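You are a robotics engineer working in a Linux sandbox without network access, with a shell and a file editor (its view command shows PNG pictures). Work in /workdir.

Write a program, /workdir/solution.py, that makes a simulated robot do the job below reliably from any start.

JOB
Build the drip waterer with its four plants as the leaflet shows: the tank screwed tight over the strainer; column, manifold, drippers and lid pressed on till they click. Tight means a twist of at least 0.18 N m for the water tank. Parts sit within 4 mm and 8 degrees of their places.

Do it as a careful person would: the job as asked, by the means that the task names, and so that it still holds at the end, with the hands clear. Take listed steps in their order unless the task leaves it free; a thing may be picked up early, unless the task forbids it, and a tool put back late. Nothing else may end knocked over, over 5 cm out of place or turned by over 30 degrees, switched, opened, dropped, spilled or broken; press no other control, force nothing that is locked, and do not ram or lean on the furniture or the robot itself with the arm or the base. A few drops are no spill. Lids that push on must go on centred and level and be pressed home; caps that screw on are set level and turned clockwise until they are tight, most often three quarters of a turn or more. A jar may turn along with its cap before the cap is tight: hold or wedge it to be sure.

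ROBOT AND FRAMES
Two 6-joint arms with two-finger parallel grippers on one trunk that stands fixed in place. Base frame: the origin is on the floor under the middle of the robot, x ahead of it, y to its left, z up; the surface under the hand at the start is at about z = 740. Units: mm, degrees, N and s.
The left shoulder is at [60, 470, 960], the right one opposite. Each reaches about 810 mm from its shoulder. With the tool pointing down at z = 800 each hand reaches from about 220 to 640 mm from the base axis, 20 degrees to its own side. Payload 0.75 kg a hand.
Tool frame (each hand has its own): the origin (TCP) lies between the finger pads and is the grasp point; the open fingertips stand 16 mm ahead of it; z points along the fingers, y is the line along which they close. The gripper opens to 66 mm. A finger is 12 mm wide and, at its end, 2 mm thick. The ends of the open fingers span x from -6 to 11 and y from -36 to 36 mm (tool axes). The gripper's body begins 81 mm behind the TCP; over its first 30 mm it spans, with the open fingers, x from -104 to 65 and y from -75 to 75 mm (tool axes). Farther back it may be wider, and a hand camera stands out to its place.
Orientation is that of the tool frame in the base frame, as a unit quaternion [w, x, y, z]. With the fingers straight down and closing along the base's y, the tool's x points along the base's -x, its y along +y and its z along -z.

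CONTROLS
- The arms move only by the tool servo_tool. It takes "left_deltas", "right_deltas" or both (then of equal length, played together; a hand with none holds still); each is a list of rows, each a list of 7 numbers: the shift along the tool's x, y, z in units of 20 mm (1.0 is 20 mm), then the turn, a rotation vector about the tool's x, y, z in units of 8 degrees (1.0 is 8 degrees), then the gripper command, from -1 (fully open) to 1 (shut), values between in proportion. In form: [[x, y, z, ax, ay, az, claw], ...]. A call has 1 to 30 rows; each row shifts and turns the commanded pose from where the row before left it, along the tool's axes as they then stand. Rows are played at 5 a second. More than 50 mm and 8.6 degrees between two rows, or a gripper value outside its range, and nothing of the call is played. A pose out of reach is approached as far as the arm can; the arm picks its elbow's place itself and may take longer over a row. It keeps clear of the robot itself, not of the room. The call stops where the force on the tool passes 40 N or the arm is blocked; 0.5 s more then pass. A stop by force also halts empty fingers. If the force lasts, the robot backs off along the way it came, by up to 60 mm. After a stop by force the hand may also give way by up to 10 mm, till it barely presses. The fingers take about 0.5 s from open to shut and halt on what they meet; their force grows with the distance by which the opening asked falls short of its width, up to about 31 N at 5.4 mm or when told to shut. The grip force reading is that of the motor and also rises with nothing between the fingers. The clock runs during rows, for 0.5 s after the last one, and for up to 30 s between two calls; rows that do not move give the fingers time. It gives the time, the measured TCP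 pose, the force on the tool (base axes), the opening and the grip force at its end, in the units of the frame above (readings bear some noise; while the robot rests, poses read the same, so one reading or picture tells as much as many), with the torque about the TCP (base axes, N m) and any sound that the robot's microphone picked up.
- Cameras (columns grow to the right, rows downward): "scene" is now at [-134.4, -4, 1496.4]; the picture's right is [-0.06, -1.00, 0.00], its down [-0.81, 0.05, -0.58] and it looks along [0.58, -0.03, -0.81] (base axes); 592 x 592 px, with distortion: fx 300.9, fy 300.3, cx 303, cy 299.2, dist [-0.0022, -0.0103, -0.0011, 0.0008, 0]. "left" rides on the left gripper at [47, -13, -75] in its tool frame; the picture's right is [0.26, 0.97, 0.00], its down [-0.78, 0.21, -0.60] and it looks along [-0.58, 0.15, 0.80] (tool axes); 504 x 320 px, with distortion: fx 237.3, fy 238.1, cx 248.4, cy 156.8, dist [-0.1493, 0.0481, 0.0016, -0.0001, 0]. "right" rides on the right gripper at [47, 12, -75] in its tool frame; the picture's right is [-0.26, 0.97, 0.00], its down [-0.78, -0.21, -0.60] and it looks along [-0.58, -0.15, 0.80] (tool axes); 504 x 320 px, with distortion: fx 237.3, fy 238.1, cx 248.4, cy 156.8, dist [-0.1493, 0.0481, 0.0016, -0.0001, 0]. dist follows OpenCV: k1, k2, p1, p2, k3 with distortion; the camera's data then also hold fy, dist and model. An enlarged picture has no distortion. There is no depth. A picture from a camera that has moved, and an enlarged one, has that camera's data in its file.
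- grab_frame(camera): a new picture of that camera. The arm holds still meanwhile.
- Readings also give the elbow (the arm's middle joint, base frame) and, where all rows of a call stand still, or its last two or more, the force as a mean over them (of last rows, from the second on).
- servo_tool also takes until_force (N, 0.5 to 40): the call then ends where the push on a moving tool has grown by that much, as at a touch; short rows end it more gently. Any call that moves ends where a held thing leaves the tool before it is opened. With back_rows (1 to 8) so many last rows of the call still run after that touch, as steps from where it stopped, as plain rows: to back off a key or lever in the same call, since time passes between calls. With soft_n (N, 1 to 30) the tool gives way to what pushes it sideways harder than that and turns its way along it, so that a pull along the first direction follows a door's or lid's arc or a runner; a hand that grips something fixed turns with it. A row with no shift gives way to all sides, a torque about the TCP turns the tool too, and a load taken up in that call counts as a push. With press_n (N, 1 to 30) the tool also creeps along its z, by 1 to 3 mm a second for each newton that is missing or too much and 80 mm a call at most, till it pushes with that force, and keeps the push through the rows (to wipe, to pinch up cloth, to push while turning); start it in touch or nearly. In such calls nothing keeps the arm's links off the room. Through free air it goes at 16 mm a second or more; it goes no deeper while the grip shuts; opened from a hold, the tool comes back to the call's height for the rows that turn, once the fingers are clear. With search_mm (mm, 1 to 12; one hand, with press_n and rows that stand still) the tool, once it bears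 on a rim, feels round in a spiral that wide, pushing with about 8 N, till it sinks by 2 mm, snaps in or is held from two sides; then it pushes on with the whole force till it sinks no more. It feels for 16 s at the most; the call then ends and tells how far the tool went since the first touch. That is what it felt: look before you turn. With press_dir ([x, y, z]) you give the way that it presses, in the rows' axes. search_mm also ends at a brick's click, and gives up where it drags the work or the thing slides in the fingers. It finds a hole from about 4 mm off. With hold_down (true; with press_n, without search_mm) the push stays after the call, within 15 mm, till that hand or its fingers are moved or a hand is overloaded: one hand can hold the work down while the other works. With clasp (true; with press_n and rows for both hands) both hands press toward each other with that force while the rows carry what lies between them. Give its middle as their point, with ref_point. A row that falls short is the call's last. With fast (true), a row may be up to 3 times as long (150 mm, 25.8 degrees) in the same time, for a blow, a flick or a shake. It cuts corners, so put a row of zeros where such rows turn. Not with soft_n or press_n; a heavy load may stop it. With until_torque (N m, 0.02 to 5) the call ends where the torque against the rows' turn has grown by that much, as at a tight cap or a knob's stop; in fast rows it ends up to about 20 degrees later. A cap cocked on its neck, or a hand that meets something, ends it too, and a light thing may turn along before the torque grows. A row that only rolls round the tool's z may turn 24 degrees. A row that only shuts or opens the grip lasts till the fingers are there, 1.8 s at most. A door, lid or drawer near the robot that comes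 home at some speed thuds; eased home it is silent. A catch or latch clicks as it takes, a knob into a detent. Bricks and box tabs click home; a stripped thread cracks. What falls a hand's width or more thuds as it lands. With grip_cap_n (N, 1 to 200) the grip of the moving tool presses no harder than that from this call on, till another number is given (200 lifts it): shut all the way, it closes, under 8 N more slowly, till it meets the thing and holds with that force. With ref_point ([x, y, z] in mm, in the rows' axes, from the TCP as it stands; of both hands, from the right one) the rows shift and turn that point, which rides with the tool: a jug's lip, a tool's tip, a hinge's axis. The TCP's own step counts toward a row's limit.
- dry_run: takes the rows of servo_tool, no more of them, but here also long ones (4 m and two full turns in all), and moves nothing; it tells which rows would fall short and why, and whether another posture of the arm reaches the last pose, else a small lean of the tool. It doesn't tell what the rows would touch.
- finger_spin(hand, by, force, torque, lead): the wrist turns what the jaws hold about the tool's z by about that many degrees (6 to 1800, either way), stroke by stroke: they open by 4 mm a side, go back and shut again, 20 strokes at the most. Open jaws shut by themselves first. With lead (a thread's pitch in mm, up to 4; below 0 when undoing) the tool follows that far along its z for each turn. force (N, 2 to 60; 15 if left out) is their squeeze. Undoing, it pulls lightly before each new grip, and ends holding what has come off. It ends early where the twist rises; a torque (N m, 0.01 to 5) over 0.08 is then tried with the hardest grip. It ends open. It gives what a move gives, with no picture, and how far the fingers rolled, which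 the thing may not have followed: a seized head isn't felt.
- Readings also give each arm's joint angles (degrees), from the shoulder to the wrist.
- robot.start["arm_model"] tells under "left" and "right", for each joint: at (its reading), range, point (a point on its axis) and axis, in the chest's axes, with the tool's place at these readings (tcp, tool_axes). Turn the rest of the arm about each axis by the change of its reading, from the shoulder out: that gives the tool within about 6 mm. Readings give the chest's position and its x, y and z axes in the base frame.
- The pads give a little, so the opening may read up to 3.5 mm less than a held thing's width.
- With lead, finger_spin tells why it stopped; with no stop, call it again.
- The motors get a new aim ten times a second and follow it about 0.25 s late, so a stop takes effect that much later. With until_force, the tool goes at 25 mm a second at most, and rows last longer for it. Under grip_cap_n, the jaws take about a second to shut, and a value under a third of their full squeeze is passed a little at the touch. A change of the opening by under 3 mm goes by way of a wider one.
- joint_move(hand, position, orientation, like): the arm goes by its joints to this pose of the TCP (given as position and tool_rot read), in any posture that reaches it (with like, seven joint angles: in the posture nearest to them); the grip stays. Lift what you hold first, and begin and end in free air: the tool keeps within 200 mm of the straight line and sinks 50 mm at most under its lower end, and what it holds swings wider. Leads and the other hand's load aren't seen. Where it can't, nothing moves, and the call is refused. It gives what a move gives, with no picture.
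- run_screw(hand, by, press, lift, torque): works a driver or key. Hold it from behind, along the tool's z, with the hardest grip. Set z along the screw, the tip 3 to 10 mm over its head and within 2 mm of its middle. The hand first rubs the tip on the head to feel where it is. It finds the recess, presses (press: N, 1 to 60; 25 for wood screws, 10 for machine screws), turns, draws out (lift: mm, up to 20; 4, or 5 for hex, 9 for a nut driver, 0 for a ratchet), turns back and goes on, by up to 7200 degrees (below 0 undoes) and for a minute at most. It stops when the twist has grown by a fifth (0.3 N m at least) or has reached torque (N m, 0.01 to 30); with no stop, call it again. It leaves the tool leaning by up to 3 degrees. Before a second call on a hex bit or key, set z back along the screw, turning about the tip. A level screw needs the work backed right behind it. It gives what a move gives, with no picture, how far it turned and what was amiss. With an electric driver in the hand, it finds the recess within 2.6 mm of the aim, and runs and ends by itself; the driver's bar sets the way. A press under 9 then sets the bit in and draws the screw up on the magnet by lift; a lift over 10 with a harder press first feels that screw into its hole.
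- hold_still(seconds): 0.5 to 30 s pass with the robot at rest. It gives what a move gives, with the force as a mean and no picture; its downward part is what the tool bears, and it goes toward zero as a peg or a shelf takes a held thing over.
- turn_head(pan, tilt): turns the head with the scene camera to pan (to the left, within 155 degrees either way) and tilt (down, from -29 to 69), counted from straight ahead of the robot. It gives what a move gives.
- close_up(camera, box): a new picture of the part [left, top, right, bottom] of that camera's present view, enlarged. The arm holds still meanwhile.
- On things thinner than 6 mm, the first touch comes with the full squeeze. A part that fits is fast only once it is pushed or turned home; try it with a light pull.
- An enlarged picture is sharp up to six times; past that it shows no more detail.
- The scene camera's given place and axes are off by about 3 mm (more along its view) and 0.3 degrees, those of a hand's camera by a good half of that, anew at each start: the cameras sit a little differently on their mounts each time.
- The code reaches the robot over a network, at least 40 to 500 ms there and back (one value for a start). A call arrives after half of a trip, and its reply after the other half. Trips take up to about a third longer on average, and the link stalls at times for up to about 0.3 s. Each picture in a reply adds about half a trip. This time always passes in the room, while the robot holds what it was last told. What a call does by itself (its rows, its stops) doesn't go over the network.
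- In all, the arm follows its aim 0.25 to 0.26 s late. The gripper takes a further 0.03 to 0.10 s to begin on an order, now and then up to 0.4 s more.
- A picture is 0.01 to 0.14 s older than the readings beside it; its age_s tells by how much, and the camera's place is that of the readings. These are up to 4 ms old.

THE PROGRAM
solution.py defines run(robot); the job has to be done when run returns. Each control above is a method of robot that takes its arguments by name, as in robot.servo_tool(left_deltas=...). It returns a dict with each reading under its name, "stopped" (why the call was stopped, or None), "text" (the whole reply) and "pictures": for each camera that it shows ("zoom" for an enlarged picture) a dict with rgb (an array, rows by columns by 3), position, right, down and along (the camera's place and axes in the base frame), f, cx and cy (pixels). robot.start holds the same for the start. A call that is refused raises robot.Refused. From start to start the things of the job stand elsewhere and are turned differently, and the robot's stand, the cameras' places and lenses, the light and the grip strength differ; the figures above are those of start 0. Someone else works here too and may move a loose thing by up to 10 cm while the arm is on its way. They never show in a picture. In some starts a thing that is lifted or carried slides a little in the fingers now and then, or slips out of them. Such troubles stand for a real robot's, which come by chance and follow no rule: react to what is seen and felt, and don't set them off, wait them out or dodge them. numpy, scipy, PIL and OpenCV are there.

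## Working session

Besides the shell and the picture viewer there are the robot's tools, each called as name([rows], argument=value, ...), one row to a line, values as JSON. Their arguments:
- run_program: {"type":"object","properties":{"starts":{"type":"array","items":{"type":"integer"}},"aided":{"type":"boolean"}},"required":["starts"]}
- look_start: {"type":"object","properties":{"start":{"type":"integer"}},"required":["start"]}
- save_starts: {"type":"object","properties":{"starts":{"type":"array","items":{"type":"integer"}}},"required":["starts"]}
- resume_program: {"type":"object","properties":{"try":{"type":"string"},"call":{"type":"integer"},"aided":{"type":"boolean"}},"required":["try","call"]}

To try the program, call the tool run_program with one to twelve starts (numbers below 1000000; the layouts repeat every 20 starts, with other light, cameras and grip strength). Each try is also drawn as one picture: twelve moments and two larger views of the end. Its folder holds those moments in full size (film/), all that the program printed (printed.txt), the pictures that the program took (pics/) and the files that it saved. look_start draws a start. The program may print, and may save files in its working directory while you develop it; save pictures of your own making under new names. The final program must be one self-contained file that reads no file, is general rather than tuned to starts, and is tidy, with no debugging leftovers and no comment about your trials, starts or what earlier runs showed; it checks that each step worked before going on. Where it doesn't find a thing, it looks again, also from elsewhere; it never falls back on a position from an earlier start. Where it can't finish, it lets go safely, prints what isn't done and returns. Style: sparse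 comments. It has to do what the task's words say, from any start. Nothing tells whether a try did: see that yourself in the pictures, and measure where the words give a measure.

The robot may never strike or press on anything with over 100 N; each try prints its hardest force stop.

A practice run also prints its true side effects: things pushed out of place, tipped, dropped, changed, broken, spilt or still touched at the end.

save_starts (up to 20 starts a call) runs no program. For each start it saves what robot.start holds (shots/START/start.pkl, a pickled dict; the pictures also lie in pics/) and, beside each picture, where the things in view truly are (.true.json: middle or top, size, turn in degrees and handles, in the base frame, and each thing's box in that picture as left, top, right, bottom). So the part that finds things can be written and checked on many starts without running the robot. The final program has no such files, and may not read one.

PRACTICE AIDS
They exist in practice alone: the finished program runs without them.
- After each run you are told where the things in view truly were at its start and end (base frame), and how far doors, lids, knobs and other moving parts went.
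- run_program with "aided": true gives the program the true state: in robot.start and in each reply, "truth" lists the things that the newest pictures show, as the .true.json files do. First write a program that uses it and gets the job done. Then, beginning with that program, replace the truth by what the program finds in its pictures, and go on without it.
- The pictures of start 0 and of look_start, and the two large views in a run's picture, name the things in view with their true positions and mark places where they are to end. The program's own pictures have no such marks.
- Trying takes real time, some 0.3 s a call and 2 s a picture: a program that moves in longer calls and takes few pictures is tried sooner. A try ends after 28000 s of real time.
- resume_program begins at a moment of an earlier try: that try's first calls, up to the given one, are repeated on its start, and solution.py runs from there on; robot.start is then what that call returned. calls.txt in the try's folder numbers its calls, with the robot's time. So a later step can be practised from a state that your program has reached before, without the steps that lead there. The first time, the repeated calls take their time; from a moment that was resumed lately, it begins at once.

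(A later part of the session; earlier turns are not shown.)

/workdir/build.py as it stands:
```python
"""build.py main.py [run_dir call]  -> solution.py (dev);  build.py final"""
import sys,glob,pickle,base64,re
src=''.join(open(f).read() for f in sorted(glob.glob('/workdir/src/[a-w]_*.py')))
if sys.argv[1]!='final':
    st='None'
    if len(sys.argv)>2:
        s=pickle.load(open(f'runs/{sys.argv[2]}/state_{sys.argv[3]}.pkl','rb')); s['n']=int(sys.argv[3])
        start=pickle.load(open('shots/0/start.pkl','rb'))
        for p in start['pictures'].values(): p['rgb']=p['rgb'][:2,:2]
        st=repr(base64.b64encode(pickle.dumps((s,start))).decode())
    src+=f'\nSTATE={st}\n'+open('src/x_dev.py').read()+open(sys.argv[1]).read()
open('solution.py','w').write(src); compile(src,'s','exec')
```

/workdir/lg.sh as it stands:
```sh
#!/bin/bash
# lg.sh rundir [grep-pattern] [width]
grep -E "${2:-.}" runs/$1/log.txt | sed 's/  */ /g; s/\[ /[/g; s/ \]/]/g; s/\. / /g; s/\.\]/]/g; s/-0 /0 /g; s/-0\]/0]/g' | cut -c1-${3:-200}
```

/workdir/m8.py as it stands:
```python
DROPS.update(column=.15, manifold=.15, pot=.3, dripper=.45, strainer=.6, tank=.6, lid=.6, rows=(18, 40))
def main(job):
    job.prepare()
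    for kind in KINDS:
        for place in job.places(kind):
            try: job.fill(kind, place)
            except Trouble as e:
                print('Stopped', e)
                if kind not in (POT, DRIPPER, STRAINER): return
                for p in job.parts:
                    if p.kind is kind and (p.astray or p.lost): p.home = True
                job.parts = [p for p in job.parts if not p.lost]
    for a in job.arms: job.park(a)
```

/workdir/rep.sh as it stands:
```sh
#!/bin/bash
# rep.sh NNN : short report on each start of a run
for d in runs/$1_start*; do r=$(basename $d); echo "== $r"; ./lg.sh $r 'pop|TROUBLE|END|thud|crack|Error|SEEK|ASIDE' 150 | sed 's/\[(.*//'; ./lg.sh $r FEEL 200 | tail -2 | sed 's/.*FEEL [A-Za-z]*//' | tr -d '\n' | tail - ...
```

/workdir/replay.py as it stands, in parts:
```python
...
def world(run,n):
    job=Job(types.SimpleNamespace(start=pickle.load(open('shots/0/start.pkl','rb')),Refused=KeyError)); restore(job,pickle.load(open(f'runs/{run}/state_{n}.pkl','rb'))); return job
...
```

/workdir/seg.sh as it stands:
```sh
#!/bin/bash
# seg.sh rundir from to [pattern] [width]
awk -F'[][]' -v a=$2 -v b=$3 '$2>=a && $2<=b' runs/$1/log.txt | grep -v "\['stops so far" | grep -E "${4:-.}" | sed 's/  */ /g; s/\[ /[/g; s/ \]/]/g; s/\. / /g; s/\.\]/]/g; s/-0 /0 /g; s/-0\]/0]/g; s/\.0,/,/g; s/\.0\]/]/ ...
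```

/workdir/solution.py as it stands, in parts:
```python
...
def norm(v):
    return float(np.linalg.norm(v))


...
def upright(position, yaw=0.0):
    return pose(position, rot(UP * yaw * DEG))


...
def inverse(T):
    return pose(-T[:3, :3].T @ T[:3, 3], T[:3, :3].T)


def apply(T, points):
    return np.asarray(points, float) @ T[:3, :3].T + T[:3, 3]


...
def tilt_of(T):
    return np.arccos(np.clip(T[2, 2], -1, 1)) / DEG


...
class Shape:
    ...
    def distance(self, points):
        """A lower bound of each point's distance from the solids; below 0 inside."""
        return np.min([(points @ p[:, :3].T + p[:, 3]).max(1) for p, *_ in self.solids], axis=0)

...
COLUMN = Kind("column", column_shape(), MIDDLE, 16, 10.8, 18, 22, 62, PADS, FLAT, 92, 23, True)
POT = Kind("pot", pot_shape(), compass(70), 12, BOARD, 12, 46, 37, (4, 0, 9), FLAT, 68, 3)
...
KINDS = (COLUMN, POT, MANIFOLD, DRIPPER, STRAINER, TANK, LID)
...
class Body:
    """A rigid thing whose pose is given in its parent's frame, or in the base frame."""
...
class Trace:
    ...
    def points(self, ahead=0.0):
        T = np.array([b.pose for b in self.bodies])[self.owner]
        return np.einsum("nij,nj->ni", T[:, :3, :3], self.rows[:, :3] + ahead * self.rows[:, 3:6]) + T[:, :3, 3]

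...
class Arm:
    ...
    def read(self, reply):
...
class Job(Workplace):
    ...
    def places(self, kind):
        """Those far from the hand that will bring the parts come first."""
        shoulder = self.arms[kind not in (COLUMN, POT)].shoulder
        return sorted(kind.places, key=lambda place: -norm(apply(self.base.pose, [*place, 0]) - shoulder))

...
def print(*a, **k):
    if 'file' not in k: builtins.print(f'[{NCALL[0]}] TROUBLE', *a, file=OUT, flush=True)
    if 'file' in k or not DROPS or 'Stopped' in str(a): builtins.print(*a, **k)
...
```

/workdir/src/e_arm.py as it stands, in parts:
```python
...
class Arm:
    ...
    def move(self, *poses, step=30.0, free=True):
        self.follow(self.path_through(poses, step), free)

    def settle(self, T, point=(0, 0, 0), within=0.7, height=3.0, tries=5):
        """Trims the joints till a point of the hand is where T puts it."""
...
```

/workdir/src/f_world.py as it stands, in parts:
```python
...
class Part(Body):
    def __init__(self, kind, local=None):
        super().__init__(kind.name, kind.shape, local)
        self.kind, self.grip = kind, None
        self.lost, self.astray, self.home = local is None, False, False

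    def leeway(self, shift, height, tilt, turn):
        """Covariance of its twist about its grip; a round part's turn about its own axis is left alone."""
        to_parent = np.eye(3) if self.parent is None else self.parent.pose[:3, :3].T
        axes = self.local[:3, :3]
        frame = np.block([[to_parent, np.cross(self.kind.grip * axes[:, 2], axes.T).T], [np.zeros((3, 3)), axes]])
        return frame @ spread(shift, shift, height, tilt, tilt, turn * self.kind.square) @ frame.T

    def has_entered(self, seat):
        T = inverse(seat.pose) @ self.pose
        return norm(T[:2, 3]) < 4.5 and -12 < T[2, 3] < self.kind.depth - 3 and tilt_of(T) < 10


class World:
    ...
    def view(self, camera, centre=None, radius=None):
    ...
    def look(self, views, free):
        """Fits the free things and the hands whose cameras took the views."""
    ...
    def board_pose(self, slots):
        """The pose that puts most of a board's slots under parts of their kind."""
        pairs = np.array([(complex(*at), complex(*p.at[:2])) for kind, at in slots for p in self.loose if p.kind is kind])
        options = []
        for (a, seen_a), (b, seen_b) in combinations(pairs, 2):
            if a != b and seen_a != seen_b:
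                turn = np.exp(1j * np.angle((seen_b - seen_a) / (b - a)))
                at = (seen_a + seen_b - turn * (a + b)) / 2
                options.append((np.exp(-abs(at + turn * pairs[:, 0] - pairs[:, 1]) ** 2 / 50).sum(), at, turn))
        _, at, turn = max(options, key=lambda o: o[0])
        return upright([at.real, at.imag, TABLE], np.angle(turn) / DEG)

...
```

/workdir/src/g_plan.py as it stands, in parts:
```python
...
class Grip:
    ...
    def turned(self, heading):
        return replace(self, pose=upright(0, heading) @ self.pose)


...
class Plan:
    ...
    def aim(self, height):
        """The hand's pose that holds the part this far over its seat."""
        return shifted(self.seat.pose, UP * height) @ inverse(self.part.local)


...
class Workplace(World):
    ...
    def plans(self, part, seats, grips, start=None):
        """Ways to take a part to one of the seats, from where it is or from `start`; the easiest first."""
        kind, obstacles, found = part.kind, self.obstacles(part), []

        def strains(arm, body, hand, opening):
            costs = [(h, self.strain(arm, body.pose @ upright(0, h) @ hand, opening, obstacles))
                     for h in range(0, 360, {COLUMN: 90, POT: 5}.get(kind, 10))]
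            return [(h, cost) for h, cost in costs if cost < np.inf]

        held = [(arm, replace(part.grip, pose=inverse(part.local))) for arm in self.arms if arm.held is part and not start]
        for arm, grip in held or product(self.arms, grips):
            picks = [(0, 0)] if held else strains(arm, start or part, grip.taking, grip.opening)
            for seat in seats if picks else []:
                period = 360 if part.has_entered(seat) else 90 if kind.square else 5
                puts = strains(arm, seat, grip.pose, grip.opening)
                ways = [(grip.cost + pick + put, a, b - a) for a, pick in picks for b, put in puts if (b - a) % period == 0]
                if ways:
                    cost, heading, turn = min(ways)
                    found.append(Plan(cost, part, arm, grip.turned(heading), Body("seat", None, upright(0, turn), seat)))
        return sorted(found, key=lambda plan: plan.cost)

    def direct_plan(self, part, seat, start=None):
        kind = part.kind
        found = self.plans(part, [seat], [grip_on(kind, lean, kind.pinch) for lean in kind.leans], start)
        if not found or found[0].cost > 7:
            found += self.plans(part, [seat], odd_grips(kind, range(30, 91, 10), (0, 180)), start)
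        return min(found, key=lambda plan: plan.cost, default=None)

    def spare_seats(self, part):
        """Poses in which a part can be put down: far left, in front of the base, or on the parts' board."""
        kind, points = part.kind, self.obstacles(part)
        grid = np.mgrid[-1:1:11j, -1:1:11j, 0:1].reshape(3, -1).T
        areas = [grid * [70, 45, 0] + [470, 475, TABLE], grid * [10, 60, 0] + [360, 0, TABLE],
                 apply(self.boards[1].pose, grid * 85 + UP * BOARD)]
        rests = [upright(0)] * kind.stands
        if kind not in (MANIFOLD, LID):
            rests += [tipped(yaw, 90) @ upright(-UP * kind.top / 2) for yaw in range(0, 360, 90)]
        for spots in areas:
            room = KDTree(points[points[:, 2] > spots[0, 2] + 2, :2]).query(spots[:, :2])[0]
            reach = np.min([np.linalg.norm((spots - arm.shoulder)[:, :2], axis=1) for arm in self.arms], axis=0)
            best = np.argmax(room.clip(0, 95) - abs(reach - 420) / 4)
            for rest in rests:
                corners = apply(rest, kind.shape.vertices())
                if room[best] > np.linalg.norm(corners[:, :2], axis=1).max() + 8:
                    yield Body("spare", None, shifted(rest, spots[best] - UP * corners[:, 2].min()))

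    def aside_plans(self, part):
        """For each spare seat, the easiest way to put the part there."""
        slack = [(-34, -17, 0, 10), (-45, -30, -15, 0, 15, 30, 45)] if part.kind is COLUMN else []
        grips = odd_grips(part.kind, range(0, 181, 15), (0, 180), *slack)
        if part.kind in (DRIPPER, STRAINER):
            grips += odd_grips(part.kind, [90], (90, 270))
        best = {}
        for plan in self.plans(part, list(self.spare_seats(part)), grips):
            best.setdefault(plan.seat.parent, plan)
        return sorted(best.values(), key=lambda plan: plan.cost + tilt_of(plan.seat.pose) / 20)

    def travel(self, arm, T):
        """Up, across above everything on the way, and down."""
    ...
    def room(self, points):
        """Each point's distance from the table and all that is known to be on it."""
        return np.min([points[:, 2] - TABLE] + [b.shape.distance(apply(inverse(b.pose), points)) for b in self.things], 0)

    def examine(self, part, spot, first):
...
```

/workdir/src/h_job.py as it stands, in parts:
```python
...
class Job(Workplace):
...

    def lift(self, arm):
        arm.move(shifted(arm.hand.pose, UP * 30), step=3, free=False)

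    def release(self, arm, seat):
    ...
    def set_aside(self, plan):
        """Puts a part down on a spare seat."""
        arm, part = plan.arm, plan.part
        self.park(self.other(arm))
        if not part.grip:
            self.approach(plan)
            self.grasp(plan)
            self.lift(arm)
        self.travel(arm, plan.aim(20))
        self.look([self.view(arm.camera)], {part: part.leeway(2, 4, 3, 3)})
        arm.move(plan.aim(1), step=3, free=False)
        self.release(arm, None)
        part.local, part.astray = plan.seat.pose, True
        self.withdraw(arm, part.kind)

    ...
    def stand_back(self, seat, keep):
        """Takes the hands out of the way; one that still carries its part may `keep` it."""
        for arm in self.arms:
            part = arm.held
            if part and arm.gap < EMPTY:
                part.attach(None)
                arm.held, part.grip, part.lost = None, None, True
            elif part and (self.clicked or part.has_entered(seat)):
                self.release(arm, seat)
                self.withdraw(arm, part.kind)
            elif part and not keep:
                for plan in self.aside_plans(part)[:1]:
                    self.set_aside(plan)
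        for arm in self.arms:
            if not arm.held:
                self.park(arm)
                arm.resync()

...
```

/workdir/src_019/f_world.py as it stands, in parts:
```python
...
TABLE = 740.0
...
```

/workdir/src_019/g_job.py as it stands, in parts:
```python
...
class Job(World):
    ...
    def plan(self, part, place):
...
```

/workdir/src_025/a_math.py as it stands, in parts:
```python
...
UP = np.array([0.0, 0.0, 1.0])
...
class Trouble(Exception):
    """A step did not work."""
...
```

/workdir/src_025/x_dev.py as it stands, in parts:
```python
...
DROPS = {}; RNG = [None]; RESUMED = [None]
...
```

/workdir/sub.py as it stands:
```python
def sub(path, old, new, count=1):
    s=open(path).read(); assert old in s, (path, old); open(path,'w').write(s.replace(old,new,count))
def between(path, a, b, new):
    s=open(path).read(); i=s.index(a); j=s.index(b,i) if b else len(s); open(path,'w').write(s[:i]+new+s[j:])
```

```bash
cd /workdir && cp -r src src_026 && python build.py final && wc solution.py && awk 'length>120{print FILENAME": "FNR": "length}' src/[a-w]_*.py; python - <<'EOF'
import ast,re,collections
s=open('/workdir/solution.py').read(); t=ast.parse(s)
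words=collections.Counter(re.findall(r'[A-Za-z_]\w*',re.sub(r'""".*?"""|#[^\n]*','',s,flags=re.S)))
names=set()
for n in ast.walk(t):
    if isinstance(n,(ast.FunctionDef,ast.ClassDef)): names.add(n.name)
    elif isinstance(n,ast.Name) and isinstance(n.ctx,ast.Store): names.add(n.id)
    elif isinstance(n,ast.Attribute) and isinstance(n.ctx,ast.Store): names.add(n.attr)
    elif isinstance(n,ast.alias): names.add(n.asname or n.name)
print('once:',[n for n in names if words[n]<2])
for f in ast.walk(t):
    if isinstance(f,ast.FunctionDef):
        loads={n.id for n in ast.walk(f) if isinstance(n,ast.Name) and isinstance(n.ctx,ast.Load)}
        st={n.id for n in ast.walk(f) if isinstance(n,ast.Name) and isinstance(n.ctx,ast.Store)}|{a.arg for a in f.args.args}
        u=st-loads-{'_','self'}
        if u: print(f.name,u)
EOF
grep -n '#' solution.py | cut -c1-150; grep -n 'options\|open(\|pickle\|truth' solution.py | cut -c1-140
```

```text
 1705  9917 81166 solution.py
src/f_world.py: 167: 122
src/g_plan.py: 105: 123
src/g_plan.py: 111: 124
src/g_plan.py: 114: 121
src/g_plan.py: 219: 122
once: ['run']
24:# ---------------------------------------------------------------- geometry
101:# ------------------------------------------------------------------ shapes
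177:        rays, length = rays / length[:, None], length - 15  # the eye may lie within its housing
309:    places: list         # on the base
310:    seat: float          # height of the foot when it is home
311:    stored: float        # height of the foot on its board
312:    depth: float         # from first entering to home
313:    width: float         # between the fingers
314:    grip: float          # height of the grasp
315:    pinch: tuple         # the point of the tool that holds it there
318:    push: float          # the hardest push that it gets, in N
356:# ------------------------------------------------------------------ vision
416:        self.halo = 0.5 if camera.parent else 5.0  # from the head, the limbs' outlines are known less well
662:# -------------------------------------------------------------------- arms
669:STIFFNESS = np.array([1.5, 3.5, 5.5, 1.0, 2.4, 0.4]) / DEG  # N m per radian
937:# ------------------------------------------------------------------- world
979:        self.crown = Body("crown", parent=self.base)  # all that the column carries
1124:# ---------------------------------------------------------------- planning
1128:    pose: np.ndarray     # the hand in the part's frame
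1132:    askew: float         # by so many degrees the closing fingers turn the part
1371:# --------------------------------------------------------------------- job
1374:STROKE = np.linspace(30, -30, 9)  # the hand's headings in one turn of the tank
1375:TIGHT = 0.27                      # N m over the free thread's twist
1492:        turn = 0.15 if part.kind is COLUMN else 3  # flat fingers square the column up
932:    def grip(self, opening, **options):
934:        self.job.call("servo_tool", **{self.side + "_deltas": self.rows_to(self.command) * 4}, **options)
1104:        options = []
1109:                options.append((np.exp(-abs(at + turn * pairs[:, 0] - pairs[:, 1]) ** 2 / 50).sum(), at, turn))
1110:        _, at, turn = max(options, key=lambda o: o[0])
1297:        obstacles, options = self.obstacles(), []
1304:            options.append((cost + self.strain(arm, T, OPEN, obstacles), arm, T, eye))
1305:        _, arm, T, eye = min(options, key=lambda o: o[0])
```

```bash
cd /workdir && cat > /tmp/e4.py <<'EOF'
from sub import *
sub('src/e_arm.py', "def grip(self, opening, **options):", "def grip(self, opening):")
sub('src/e_arm.py', " * 4}, **options)", " * 4})")
sub('src/f_world.py', """        pairs = np.array([(complex(*at), complex(*p.at[:2])) for kind, at in slots for p in self.loose if p.kind is kind])
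""", """        pairs = np.array([(complex(*at), complex(*part.at[:2]))
                          for kind, at in slots for part in self.loose if part.kind is kind])
""")
between('src/g_plan.py', "        held = [(arm, replace(part.grip", "        return sorted(found, key=lambda plan: plan.cost)", '''        held = [(arm, replace(part.grip, pose=inverse(part.local)))
                for arm in self.arms if arm.held is part and not start]
        for arm, grip in held or product(self.arms, grips):
            picks = [(0, 0)] if held else strains(arm, start or part, grip.taking, grip.opening)
            for seat in seats if picks else []:
                period = 360 if part.has_entered(seat) else 90 if kind.square else 5
                puts = strains(arm, seat, grip.pose, grip.opening)
                ways = [(pick + put, a, b - a) for a, pick in picks for b, put in puts if (b - a) % period == 0]
                if ways:
                    cost, heading, turn = min(ways)
                    goal = Body("seat", None, upright(0, turn), seat)
                    found.append(Plan(cost + grip.cost, part, arm, grip.turned(heading), goal))
''')
sub('src/g_plan.py', """        return np.min([points[:, 2] - TABLE] + [b.shape.distance(apply(inverse(b.pose), points)) for b in self.things], 0)
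""", """        gaps = [body.shape.distance(apply(inverse(body.pose), points)) for body in self.things]
        return np.min([points[:, 2] - TABLE] + gaps, axis=0)
""")
EOF
PYTHONPATH=. python /tmp/e4.py; python build.py final; awk 'length>120{print FILENAME": "FNR": "length}' solution.py; grep -n -B3 '^# ---' solution.py | cut -c1-90
cat > t22.py <<'EOF'
"""offline: can every held part be put down when giving up?"""
from replay import *
for run in sys.argv[1:]:
    j=world(run,min(int(f.split('_')[-1][:-4]) for f in glob.glob(f'runs/{run}/state_*.pkl'))); out=[]
    for kind in KINDS:
        for place in j.places(kind):
            seat=Body('seat',None,upright([*place,kind.seat]),j.base if kind in (COLUMN,POT) else j.crown)
            part=min((p for p in j.parts if p.kind is kind and not p.home),key=lambda p:(p.lost,min(norm(p.at-a.shoulder) for a in j.arms)))
            pl=j.direct_plan(part,seat); pl.arm.held,part.grip=part,pl.grip; part.parent,part.local=pl.arm.hand,inverse(pl.grip.pose)
            a=j.aside_plans(part); out.append((kind.name[:4],a and (round(float(a[0].cost)),a[0].seat.at.round().tolist(),round(tilt_of(a[0].seat.pose)))))
            pl.arm.held=part.grip=None; part.parent,part.local,part.home=seat,np.eye(4),True
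    print(run,out)
EOF
python t22.py 026_start32 026_start38
```

```text
21-    """A step did not work."""
22-
23-
24:# ---------------------------------------------------------------- geometry
--
98-    return np.diag(np.array([x, y, z, rx * DEG, ry * DEG, rz * DEG]) ** 2)
99-
100-
101:# ------------------------------------------------------------------ shapes
--
353-     + [(STRAINER, (-110, -100)), (LID, (-20, 100)), (TANK, (100, 100)), (MANIFOLD, (4
354-
355-
356:# ------------------------------------------------------------------ vision
--
659-    return pose(picture["position"], Rotation.from_matrix(axes).as_matrix())
660-
661-
662:# -------------------------------------------------------------------- arms
--
934-        self.job.call("servo_tool", **{self.side + "_deltas": self.rows_to(self.comman
935-
936-
937:# ------------------------------------------------------------------- world
--
1122-            fit.undo()
1123-
1124-
1125:# ---------------------------------------------------------------- planning
--
1372-        return bool(fits)
1373-
1374-
1375:# --------------------------------------------------------------------- job
026_start32 [('colu', []), ('pot', (1, [350.0, 60.0, 740.0], 0)), ('pot', (1, [350.0, 60.0, 740.0], 0)), ('pot', (0, [350.0, 60.0, 740.0], 0)), ('pot', (0, [350.0, 60.0, 740.0], 0)), ('mani', (0, [538.0, -405.0, 749.0], 0)), ('drip', (1, [538.0, -384.0, 756.0], 90)), ('drip', (1, [538.0, -384.0, 756.0], 90)), ('drip', []), ('drip', []), ('stra', (1, [350.0, 78.0, 750.0], 90)), ('tank', (0, [350.0, 60.0, 740.0], 0)), ('lid', (0, [350.0, 60.0, 740.0], 0))]
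026_start38 [('colu', []), ('pot', (1, [350.0, 60.0, 740.0], 0)), ('pot', (0, [350.0, 60.0, 740.0], 0)), ('pot', (0, [350.0, 60.0, 740.0], 0)), ('pot', (0, [350.0, 60.0, 740.0], 0)), ('mani', (0, [484.0, -428.0, 749.0], 0)), ('drip', (1, [484.0, -407.0, 756.0], 90)), ('drip', (1, [484.0, -407.0, 756.0], 90)), ('drip', []), ('drip', []), ('stra', []), ('tank', (0, [350.0, 60.0, 740.0], 0)), ('lid', (0, [350.0, 60.0, 740.0], 0))]
```

```bash
cd /workdir && cat > /tmp/e5.py <<'EOF'
from sub import *
sub('src/g_plan.py', "    def spare_seats(self, part):", "    def spare_seats(self, part, height):")
sub('src/g_plan.py', "spots[best] - UP * corners[:, 2].min()))", "spots[best] + UP * (height - corners[:, 2].min())))")
sub('src/g_plan.py', '''    def aside_plans(self, part):
        """For each spare seat, the easiest way to put the part there."""''', '''    def aside_plans(self, part, height=0):
        """For each spare seat, the easiest way to bring the part there, or to this height over it."""''')
sub('src/g_plan.py', "list(self.spare_seats(part)), grips)", "list(self.spare_seats(part, height)), grips)")
EOF
PYTHONPATH=. python /tmp/e5.py; sed -i 's/a=j.aside_plans(part); /a=j.aside_plans(part) or j.aside_plans(part,5) or j.aside_plans(part,10) or j.aside_plans(part,20); /' t22.py; (python t22.py 026_start32 026_start38 026_start36 > a.txt & python t22.py 026_start33 025_start25 025_start30 > b.txt; wait); cat a.txt b.txt | sed 's/\.0//g'
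```

```text
026_start32 [('colu', (0, [350, 14, 756], 90)), ('pot', (1, [350, 60, 740], 0)), ('pot', (1, [350, 60, 740], 0)), ('pot', (0, [350, 60, 740], 0)), ('pot', (0, [350, 60, 740], 0)), ('mani', (0, [538, -405, 749], 0)), ('drip', (1, [538, -384, 756], 90)), ('drip', (1, [538, -384, 756], 90)), ('drip', (1, [538, -384, 776], 90)), ('drip', (1, [538, -384, 776], 90)), ('stra', (1, [350, 78, 750], 90)), ('tank', (0, [350, 60, 740], 0)), ('lid', (0, [350, 60, 740], 0))]
026_start38 [('colu', (0, [350, 14, 756], 90)), ('pot', (1, [350, 60, 740], 0)), ('pot', (0, [350, 60, 740], 0)), ('pot', (0, [350, 60, 740], 0)), ('pot', (0, [350, 60, 740], 0)), ('mani', (0, [484, -428, 749], 0)), ('drip', (1, [484, -407, 756], 90)), ('drip', (1, [484, -407, 756], 90)), ('drip', (1, [484, -407, 776], 90)), ('drip', (1, [484, -407, 776], 90)), ('stra', (1, [484, -410, 764], 90)), ('tank', (0, [350, 60, 740], 0)), ('lid', (0, [350, 60, 740], 0))]
026_start36 [('colu', (0, [350, 14, 756], 90)), ('pot', (0, [350, 60, 740], 0)), ('pot', (0, [350, 60, 740], 0)), ('pot', (0, [350, 60, 740], 0)), ('pot', (0, [350, 60, 740], 0)), ('mani', (0, [493, -446, 749], 0)), ('drip', (1, [493, -425, 756], 90)), ('drip', (1, [493, -425, 756], 90)), ('drip', (1, [493, -425, 776], 90)), ('drip', (1, [493, -425, 776], 90)), ('stra', (1, [493, -428, 759], 90)), ('tank', (0, [350, 60, 740], 0)), ('lid', (0, [350, 60, 740], 0))]
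026_start33 [('colu', (0, [350, 14, 756], 90)), ('pot', (1, [350, 60, 740], 0)), ('pot', (1, [350, 60, 740], 0)), ('pot', (0, [350, 60, 740], 0)), ('pot', (0, [350, 60, 740], 0)), ('mani', (0, [512, -408, 749], 0)), ('drip', (1, [512, -387, 756], 90)), ('drip', (1, [512, -387, 756], 90)), ('drip', (1, [512, -387, 761], 90)), ('drip', (1, [512, -387, 761], 90)), ('stra', (1, [512, -390, 759], 90)), ('tank', (0, [350, 60, 740], 0)), ('lid', (0, [350, 60, 740], 0))]
025_start25 [('colu', (0, [350, 14, 756], 90)), ('pot', (1, [350, 60, 740], 0)), ('pot', (1, [350, 60, 740], 0)), ('pot', (0, [350, 60, 740], 0)), ('pot', (0, [350, 60, 740], 0)), ('mani', (1, [534, -407, 749], 0)), ('drip', (1, [534, -386, 756], 90)), ('drip', (1, [534, -386, 756], 90)), ('drip', (1, [534, -386, 761], 90)), ('drip', (1, [534, -386, 761], 90)), ('stra', (0, [350, 78, 750], 90)), ('tank', (0, [350, 60, 740], 0)), ('lid', (0, [350, 60, 740], 0))]
025_start30 [('colu', (0, [350, 14, 756], 90)), ('pot', (1, [350, 60, 740], 0)), ('pot', (1, [350, 60, 740], 0)), ('pot', (0, [350, 60, 740], 0)), ('pot', (0, [350, 60, 740], 0)), ('mani', (0, [492, -430, 749], 0)), ('drip', (1, [492, -409, 756], 90)), ('drip', (1, [492, -409, 756], 90)), ('drip', (1, [492, -409, 776], 90)), ('drip', (1, [492, -409, 776], 90)), ('stra', (1, [492, -412, 759], 90)), ('tank', (0, [350, 60, 740], 0)), ('lid', (0, [350, 60, 740], 0))]
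```

```bash
cd /workdir && cat > /tmp/e6.py <<'EOF'
from sub import *
sub('src/g_plan.py', "    def spare_seats(self, part, height):", "    def spare_seats(self, part):")
sub('src/g_plan.py', "spots[best] + UP * (height - corners[:, 2].min())))", "spots[best] - UP * corners[:, 2].min()))")
sub('src/g_plan.py', '''    def aside_plans(self, part, height=0):
        """For each spare seat, the easiest way to bring the part there, or to this height over it."""''', '''    def aside_plans(self, part):
        """For each spare seat, the easiest way to put the part there."""''')
sub('src/g_plan.py', "list(self.spare_seats(part, height)), grips)", "list(self.spare_seats(part)), grips)")
sub('src/f_world.py', "        self.kind, self.grip = kind, None\n", "        self.kind, self.grip, self.source = kind, None, Body(\"source\")\n")
sub('src/h_job.py', """    def lift(self, arm):
""", """    def lift(self, arm):
        arm.held.source.local = arm.held.pose
""")
between('src/h_job.py', "        self.travel(arm, plan.aim(20))", "        arm.move(plan.aim(1), step=3, free=False)", """        self.travel(arm, plan.aim(36))
        self.look([self.view(arm.camera), self.view(self.head, part.at, 100)], {part: part.leeway(2, 4, 3, 3)})
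        arm.settle(plan.aim(30), part.local[:3, 3])
""")
sub('src/h_job.py', '"""Puts a part down on a spare seat."""', '"""Puts a part down on a spare seat, or back where it came from."""')
sub('src/h_job.py', "for plan in self.aside_plans(part)[:1]:", "for plan in (self.plans(part, [part.source], []) or self.aside_plans(part))[:1]:")
EOF
PYTHONPATH=. python /tmp/e6.py
cat > m10.py <<'EOF'
FAILED = set(); DROPS.update(seed=0)
_lower = Job.lower
def lower(self, plan):
    key = plan.part.name, sum(p.home for p in self.parts if p.kind is plan.part.kind) == 3
    if key not in FAILED: FAILED.add(key); raise Trouble('forced')
    return _lower(self, plan)
Job.lower = lower
_regroup = Job.regroup
Job.regroup = lambda self, seat, keep: _regroup(self, seat, False)
EOF
python build.py m10.py
```

```text
(no output)
```

run_program(starts=[25,38], aided=true)

```text
start 25: the program ran to its end; ended at 1936 s after 1109 calls; force stops 0; side effects: none; picture: runs/027_start25/film.png
truly, at the start (base frame, mm): potted jade plant middle [467.0, 344.0, 783.0], turned -88.0 degrees; potted jade plant middle [470.0, 264.0, 783.0], turned -88.0 degrees; potted jade plant middle [567.0, 348.0, 783.0], turned -88.0 degrees; potted jade plant middle [570.0, 268.0, 783.0], turned -88.0 degrees; yellow strainer middle [421.0, -454.0, 778.0], turned -84.0 degrees; square column middle [523.0, 191.0, 797.0], turned -88.0 degrees; cross manifold middle [569.0, -378.0, 768.0], turned -84.0 degrees; red dripper middle [400.0, -255.0, 772.0], turned -84.0 degrees; red dripper middle [405.0, -305.0, 772.0], turned -84.0 degrees; red dripper middle [410.0, -355.0, 772.0], turned -84.0 degrees; red dripper middle [416.0, -404.0, 772.0], turned -84.0 degrees; water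 tank middle [608.0, -233.0, 789.0], turned -84.0 degrees; tank lid middle [489.0, -246.0, 763.0], turned -84.0 degrees; waterer parts board middle [520.0, -343.0, 758.0], turned -84.0 degrees; waterer base middle [525.0, -15.0, 757.0], turned -90.0 degrees; waterer pot board middle [520.0, 266.0, 754.0], turned -88.0 degrees
truly, at the end (base frame, mm): potted jade plant middle [526.0, -83.0, 786.0], turned -21.0 degrees; potted jade plant middle [596.0, -14.0, 786.0], turned -177.0 degrees; potted jade plant middle [457.0, -15.0, 786.0], turned -113.0 degrees; potted jade plant middle [526.0, 54.0, 786.0], turned -49.0 degrees; yellow strainer middle [525.0, -14.0, 875.0], turned -68.0 degrees; square column middle [525.0, -14.0, 802.0], turned 180.0 degrees; cross manifold middle [525.0, -14.0, 855.0], turned -90.0 degrees; red dripper middle [455.0, -15.0, 858.0], turned -114.0 degrees; red dripper middle [525.0, -84.0, 858.0], turned -124.0 degrees; red dripper middle [525.0, 56.0, 858.0], turned -118.0 degrees; water tank middle [525.0, -14.0, 903.0], turned -102.0 degrees; tank lid middle [525.0, -14.0, 949.0], turned -19.0 degrees; waterer parts board middle [520.0, -343.0, 758.0], turned -84.0 degrees; waterer pot board middle [519.0, 266.0, 754.0], turned -88.0 degrees

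start 38: the program ran to its end; ended at 2522 s after 1116 calls; force stops 0; side effects: none; picture: runs/027_start38/film.png
truly, at the start (base frame, mm): potted jade plant middle [470.0, 353.0, 783.0], turned -95.0 degrees; potted jade plant middle [463.0, 273.0, 783.0], turned -95.0 degrees; potted jade plant middle [570.0, 344.0, 783.0], turned -95.0 degrees; potted jade plant middle [562.0, 264.0, 783.0], turned -95.0 degrees; yellow strainer middle [376.0, -417.0, 778.0], turned -103.0 degrees; square column middle [505.0, 194.0, 797.0], turned -95.0 degrees; cross manifold middle [541.0, -393.0, 768.0], turned -103.0 degrees; red dripper middle [421.0, -222.0, 772.0], turned -103.0 degrees; red dripper middle [410.0, -270.0, 772.0], turned -103.0 degrees; red dripper middle [399.0, -319.0, 772.0], turned -103.0 degrees; red dripper middle [387.0, -368.0, 772.0], turned -103.0 degrees; water tank middle [626.0, -269.0, 789.0], turned -103.0 degrees; tank lid middle [509.0, -242.0, 763.0], turned -103.0 degrees; waterer parts board middle [506.0, -344.0, 758.0], turned -103.0 degrees; waterer base middle [525.0, -15.0, 757.0], turned -90.0 degrees; waterer pot board middle [512.0, 269.0, 754.0], turned -95.0 degrees
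truly, at the end (base frame, mm): potted jade plant middle [526.0, -85.0, 786.0], turned -41.0 degrees; potted jade plant middle [595.0, -14.0, 786.0], turned 166.0 degrees; potted jade plant middle [454.0, -15.0, 786.0], turned -70.0 degrees; potted jade plant middle [525.0, 56.0, 786.0], turned -125.0 degrees; yellow strainer middle [525.0, -14.0, 875.0], turned -132.0 degrees; square column middle [525.0, -14.0, 802.0], turned 180.0 degrees; cross manifold middle [525.0, -14.0, 855.0], turned -90.0 degrees; red dripper middle [455.0, -14.0, 858.0], turned -132.0 degrees; red dripper middle [525.0, -84.0, 858.0], turned -142.0 degrees; red dripper middle [525.0, 56.0, 858.0], turned -13.0 degrees; water tank middle [525.0, -14.0, 903.0], turned -172.0 degrees; tank lid middle [525.0, -14.0, 949.0], turned -114.0 degrees; waterer parts board middle [506.0, -344.0, 758.0], turned -103.0 degrees; waterer pot board middle [512.0, 269.0, 754.0], turned -95.0 degrees
```

```bash
cd /workdir && ./rep.sh 027 | cut -c1-150; for r in 027_start25 027_start38; do for n in $(./lg.sh $r ASIDE | sed 's/^\[\([0-9]*\).*/\1/'); do ./seg.sh $r $n $((n+14)) . 150 | grep -B1 -m1 press | head -1; done; done
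```

```text
== 027_start25
[58] TROUBLE column: forced
[59] ASIDE column left w22 c0.5 [528 -11 843] head -89 lean 65 q [33 58 60 79 50 -112] cost 1.5 -> [524 194 815] head 6 lean 65 q [47 40 106 -108 48 1
[136] TROUBLE pot: forced
[137] ASIDE pot left w46 c1.6 [525 -81 813] head -24 lean 65 q [58 64 55 -88 30 99] cost 1.9 -> [469 353 796] head -99 lean 66 q [-8 48 95 61 80 -150]
[299] TROUBLE pot: forced
[300] ASIDE pot left w46 c0.3 [527 58 815] head -14 lean 45 q [49 44 82 -60 27 78] cost 0.3 -> [570 273 800] head -54 lean 46 q [11 37 101 79 30 -117]
[372] TROUBLE manifold: forced
[373] ASIDE manifold right w30 c0.4 [526 -14 898] head 40 lean 45 q [46 39 75 -11 24 13] cost 0.2 -> [572 -378 797] head 46 lean 44 q [-1 35 106 80 32
[454] TROUBLE dripper: forced
[455] ASIDE dripper right w14.4 c0.8 [596 -14 915] head 41 lean 50 q [41 46 59 0 26 -1] cost 1.2 -> [420 -398 798] head -60 lean 50 q [36 30 121 -63 5
[606] TROUBLE dripper: forced
[607] ASIDE dripper right w14.4 c0.4 [458 -15 913] head 52 lean 39 q [48 30 84 4 28 -6] cost 0.2 -> [405 -256 799] head 80 lean 40 q [16 24 125 74 37 
[678] TROUBLE strainer: forced
[679] ASIDE strainer right w11.4 c0.5 [527 -15 919] head 40 lean 45 q [46 37 73 -10 26 11] cost 0.2 -> [425 -449 802] head -50 lean 45 q [25 23 132 -7
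[759] TROUBLE tank: forced
[760] ASIDE tank right w53 c0.3 [528 -12 952] head 40 lean 45 q [46 35 69 -8 32 10] cost 0.4 -> [614 -230 806] head 50 lean 45 q [16 43 87 65 26 -90] 
[1048] TROUBLE lid: forced
[1049] ASIDE lid right w17 c0.5 [525 -15 981] head 41 lean 51 q [46 31 74 -10 26 11] cost 0.2 -> [489 -241 782] head -19 lean 50 q [45 38 108 -83 45 1
[1109] END wall 2146 cpu 215 t 1935.6
 [0 0.04 0.01 -0.02 -0.02 -0.02 0.05 0.17] [0.24 0.22 0.22 0.28 0.3 0.31] crown [-0.3 0.1 0][0 0 0.4] t 1921.9
== 027_start38
[55] TROUBLE column: forced
[56] ASIDE column left w22 c0.4 [520 -14 843] head -89 lean 60 q [35 58 58 70 48 -100] cost 1.5 -> [499 192 815] head -4 lean 60 q [45 35 113 -119 39 
[115] TROUBLE pot: the pot or a part beside it is not where it was
[125] SEEK found pot mid [479.3 325.7 783.4] tilt 1 dir -114 28.3s 
[156] TROUBLE pot: forced
[157] ASIDE pot left w46 c1.1 [513 -83 813] head -25 lean 67 q [59 64 55 -93 30 106] cost 1.5 -> [478 333 792] head -90 lean 66 q [-6 46 100 70 72 -14
[316] TROUBLE pot: forced
[317] ASIDE pot left w46 c0.3 [516 56 814] head -14 lean 45 q [50 45 81 -60 27 81] cost 0.2 -> [555 267 796] head -60 lean 45 q [11 38 99 74 32 -114] 
[402] TROUBLE manifold: forced
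[403] ASIDE manifold right w30 c0.4 [517 -19 898] head 60 lean 45 q [40 39 74 32 25 -40] cost 0.2 -> [535 -396 797] head 47 lean 45 q [-5 32 113 88 32
[478] TROUBLE dripper: forced
[479] ASIDE dripper right w14.4 c1.0 [585 -15 912] head 30 lean 50 q [43 47 58 -22 26 33] cost 1.0 -> [382 -374 798] head 80 lean 51 q [-10 26 132 76 
[625] TROUBLE dripper: forced
[626] ASIDE dripper right w14.4 c0.3 [449 -15 914] head 50 lean 34 q [49 32 78 2 34 1] cost 0.2 -> [416 -223 799] head 80 lean 35 q [22 26 117 64 31 -
[705] TROUBLE strainer: forced
[706] ASIDE strainer right w11.4 c0.5 [517 -16 917] head 40 lean 39 q [45 39 68 -5 33 12] cost 0.4 -> [371 -422 800] head 69 lean 40 q [-15 19 137 71 
[782] TROUBLE tank: forced
[783] ASIDE tank right w53 c0.3 [518 -15 952] head 40 lean 45 q [46 35 71 -7 28 14] cost 0.2 -> [623 -267 805] head -9 lean 46 q [27 44 86 -67 26 97] 
[1060] TROUBLE lid: forced
[1061] ASIDE lid right w17 c0.4 [516 -18 983] head 51 lean 50 q [43 31 74 15 24 -14] cost 0.1 -> [502 -246 783] head 61 lean 50 q [14 36 112 103 34 -1
[1116] END wall 2488 cpu 247 t 2521.7
 0.05 0.04 0 -0.06 -0.06 0] [0 0.01 0.04 0.1 0.16 0.21 0.18 0.19 0.24 0.25 0.26 0.29 0.29] crown [-0.2 0.2 0][0 0 0.2] t 2504.6
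[67] mv l 13 [524.4 193.7 817.8] err [-0.1 -0.5 1.3][-0.2 -0.3 -0.1] q [46 39 107 -108 45 137] F [2 -3 -1] gap 21.0
[148] mv l 13 [468 352.3 795.4] err [-0.6 0.2 -1.9][0.2 -0.2 0.1] q [-8 47 96 61 80 -149] F [-6 -1 2] gap 44.4
[310] mv l 13 [568.8 274.8 801.4] err [-0.7 0.9 0.2][0.2 0.3 0] q [10 37 100 78 31 -116] F [-10 2 0] gap 44.1
[383] mv r 12 [572.6 -379 797.3] err [0.6 -1.2 -0.4][-0.1 -0.1 0.1] q [-1 35 106 80 32 -118] F [4 -2 -1] gap 27.9
[464] mv r 13 [419.8 -398.1 799.3] err [-0.3 0.1 -0.3][-0.3 0.4 0] q [36 30 121 -63 60 145] F [-5 -4 3] gap 14.4
[614] mv r 13 [405.2 -256.4 800.4] err [0.7 -0.2 0.3][-0.2 0.2 -0.2] q [15 24 125 73 38 -129] F [-1 0 0] gap 14.4
[689] mv r 14 [426.2 -450.4 804.4] err [0.7 0 0.6][-0.1 -0.3 0] q [25 22 132 -80 45 145] F [6 2 -1] gap 10.8
[770] mv r 14 [613.5 -229.8 806.3] err [-0.3 -0.1 -0.6][-0.2 0.2 -0.1] q [16 43 87 65 26 -90] F [-9 -2 0] gap 51.3
[1055] mv r 14 [490.7 -239.3 785] err [1.1 1.2 1.2][0.2 -0.3 -0.1] q [45 38 108 -84 45 134] F [3 3 -2] gap 16.5
[67] mv l 12 [499.2 192.5 815.3] err [0.4 0.1 -0.8][0 0.1 0.1] q [44 35 114 -120 38 146] F [1 -1 -2] gap 20.7
[168] mv l 14 [477.5 331.8 793.3] err [-0.4 -0.4 -0.2][0.1 0 -0.1] q [-5 46 101 70 72 -147] F [-9 -2 3] gap 44.0
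[327] mv l 13 [556.2 266.7 797.5] err [0.8 -0.4 0][0.1 0 -0.2] q [11 38 98 72 33 -111] F [-4 1 -1] gap 44.5
[410] mv r 13 [534.2 -396 798.5] err [-0.7 -0.6 0.3][-0.3 -0.1 0.2] q [-4 32 113 88 32 -124] F [0 1 -1] gap 27.0
[487] mv r 14 [381.4 -373.7 799.4] err [-0.4 0.1 0.1][0.2 0.1 -0.3] q [-11 26 132 77 53 -152] F [-7 0 2] gap 14.3
[636] mv r 14 [415.4 -223.7 799] err [-0.2 -0.3 -1.1][0 0.1 -0.1] q [22 26 118 68 31 -112] F [-3 -2 -1] gap 14.3
[716] mv r 13 [371.6 -422.8 800.7] err [1.1 -0.4 -0.6][0 0 -0.1] q [-15 19 137 71 42 -142] F [0 0 0] gap 11.1
[792] mv r 14 [623.4 -265.5 805.9] err [0.1 1.4 0.2][0.1 -0.3 -0.1] q [27 44 86 -67 27 98] F [0 -1 0] gap 51.3
[1069] mv r 14 [501.7 -245.5 785] err [0 0.5 1.2][0.3 -0.2 0.4] q [14 36 112 103 34 -134] F [-1 -1 0] gap 16.3
```

```bash
cd /workdir && cp -r src src_027 && sed 's/^DROPS.update.*/DROPS.update(column=.5, manifold=.5, pot=.25, dripper=.4, strainer=.7, tank=.7, lid=.7, rows=(8, 30), seed=5)/' m8.py > m11.py && python build.py m11.py
```

```text
(no output)
```

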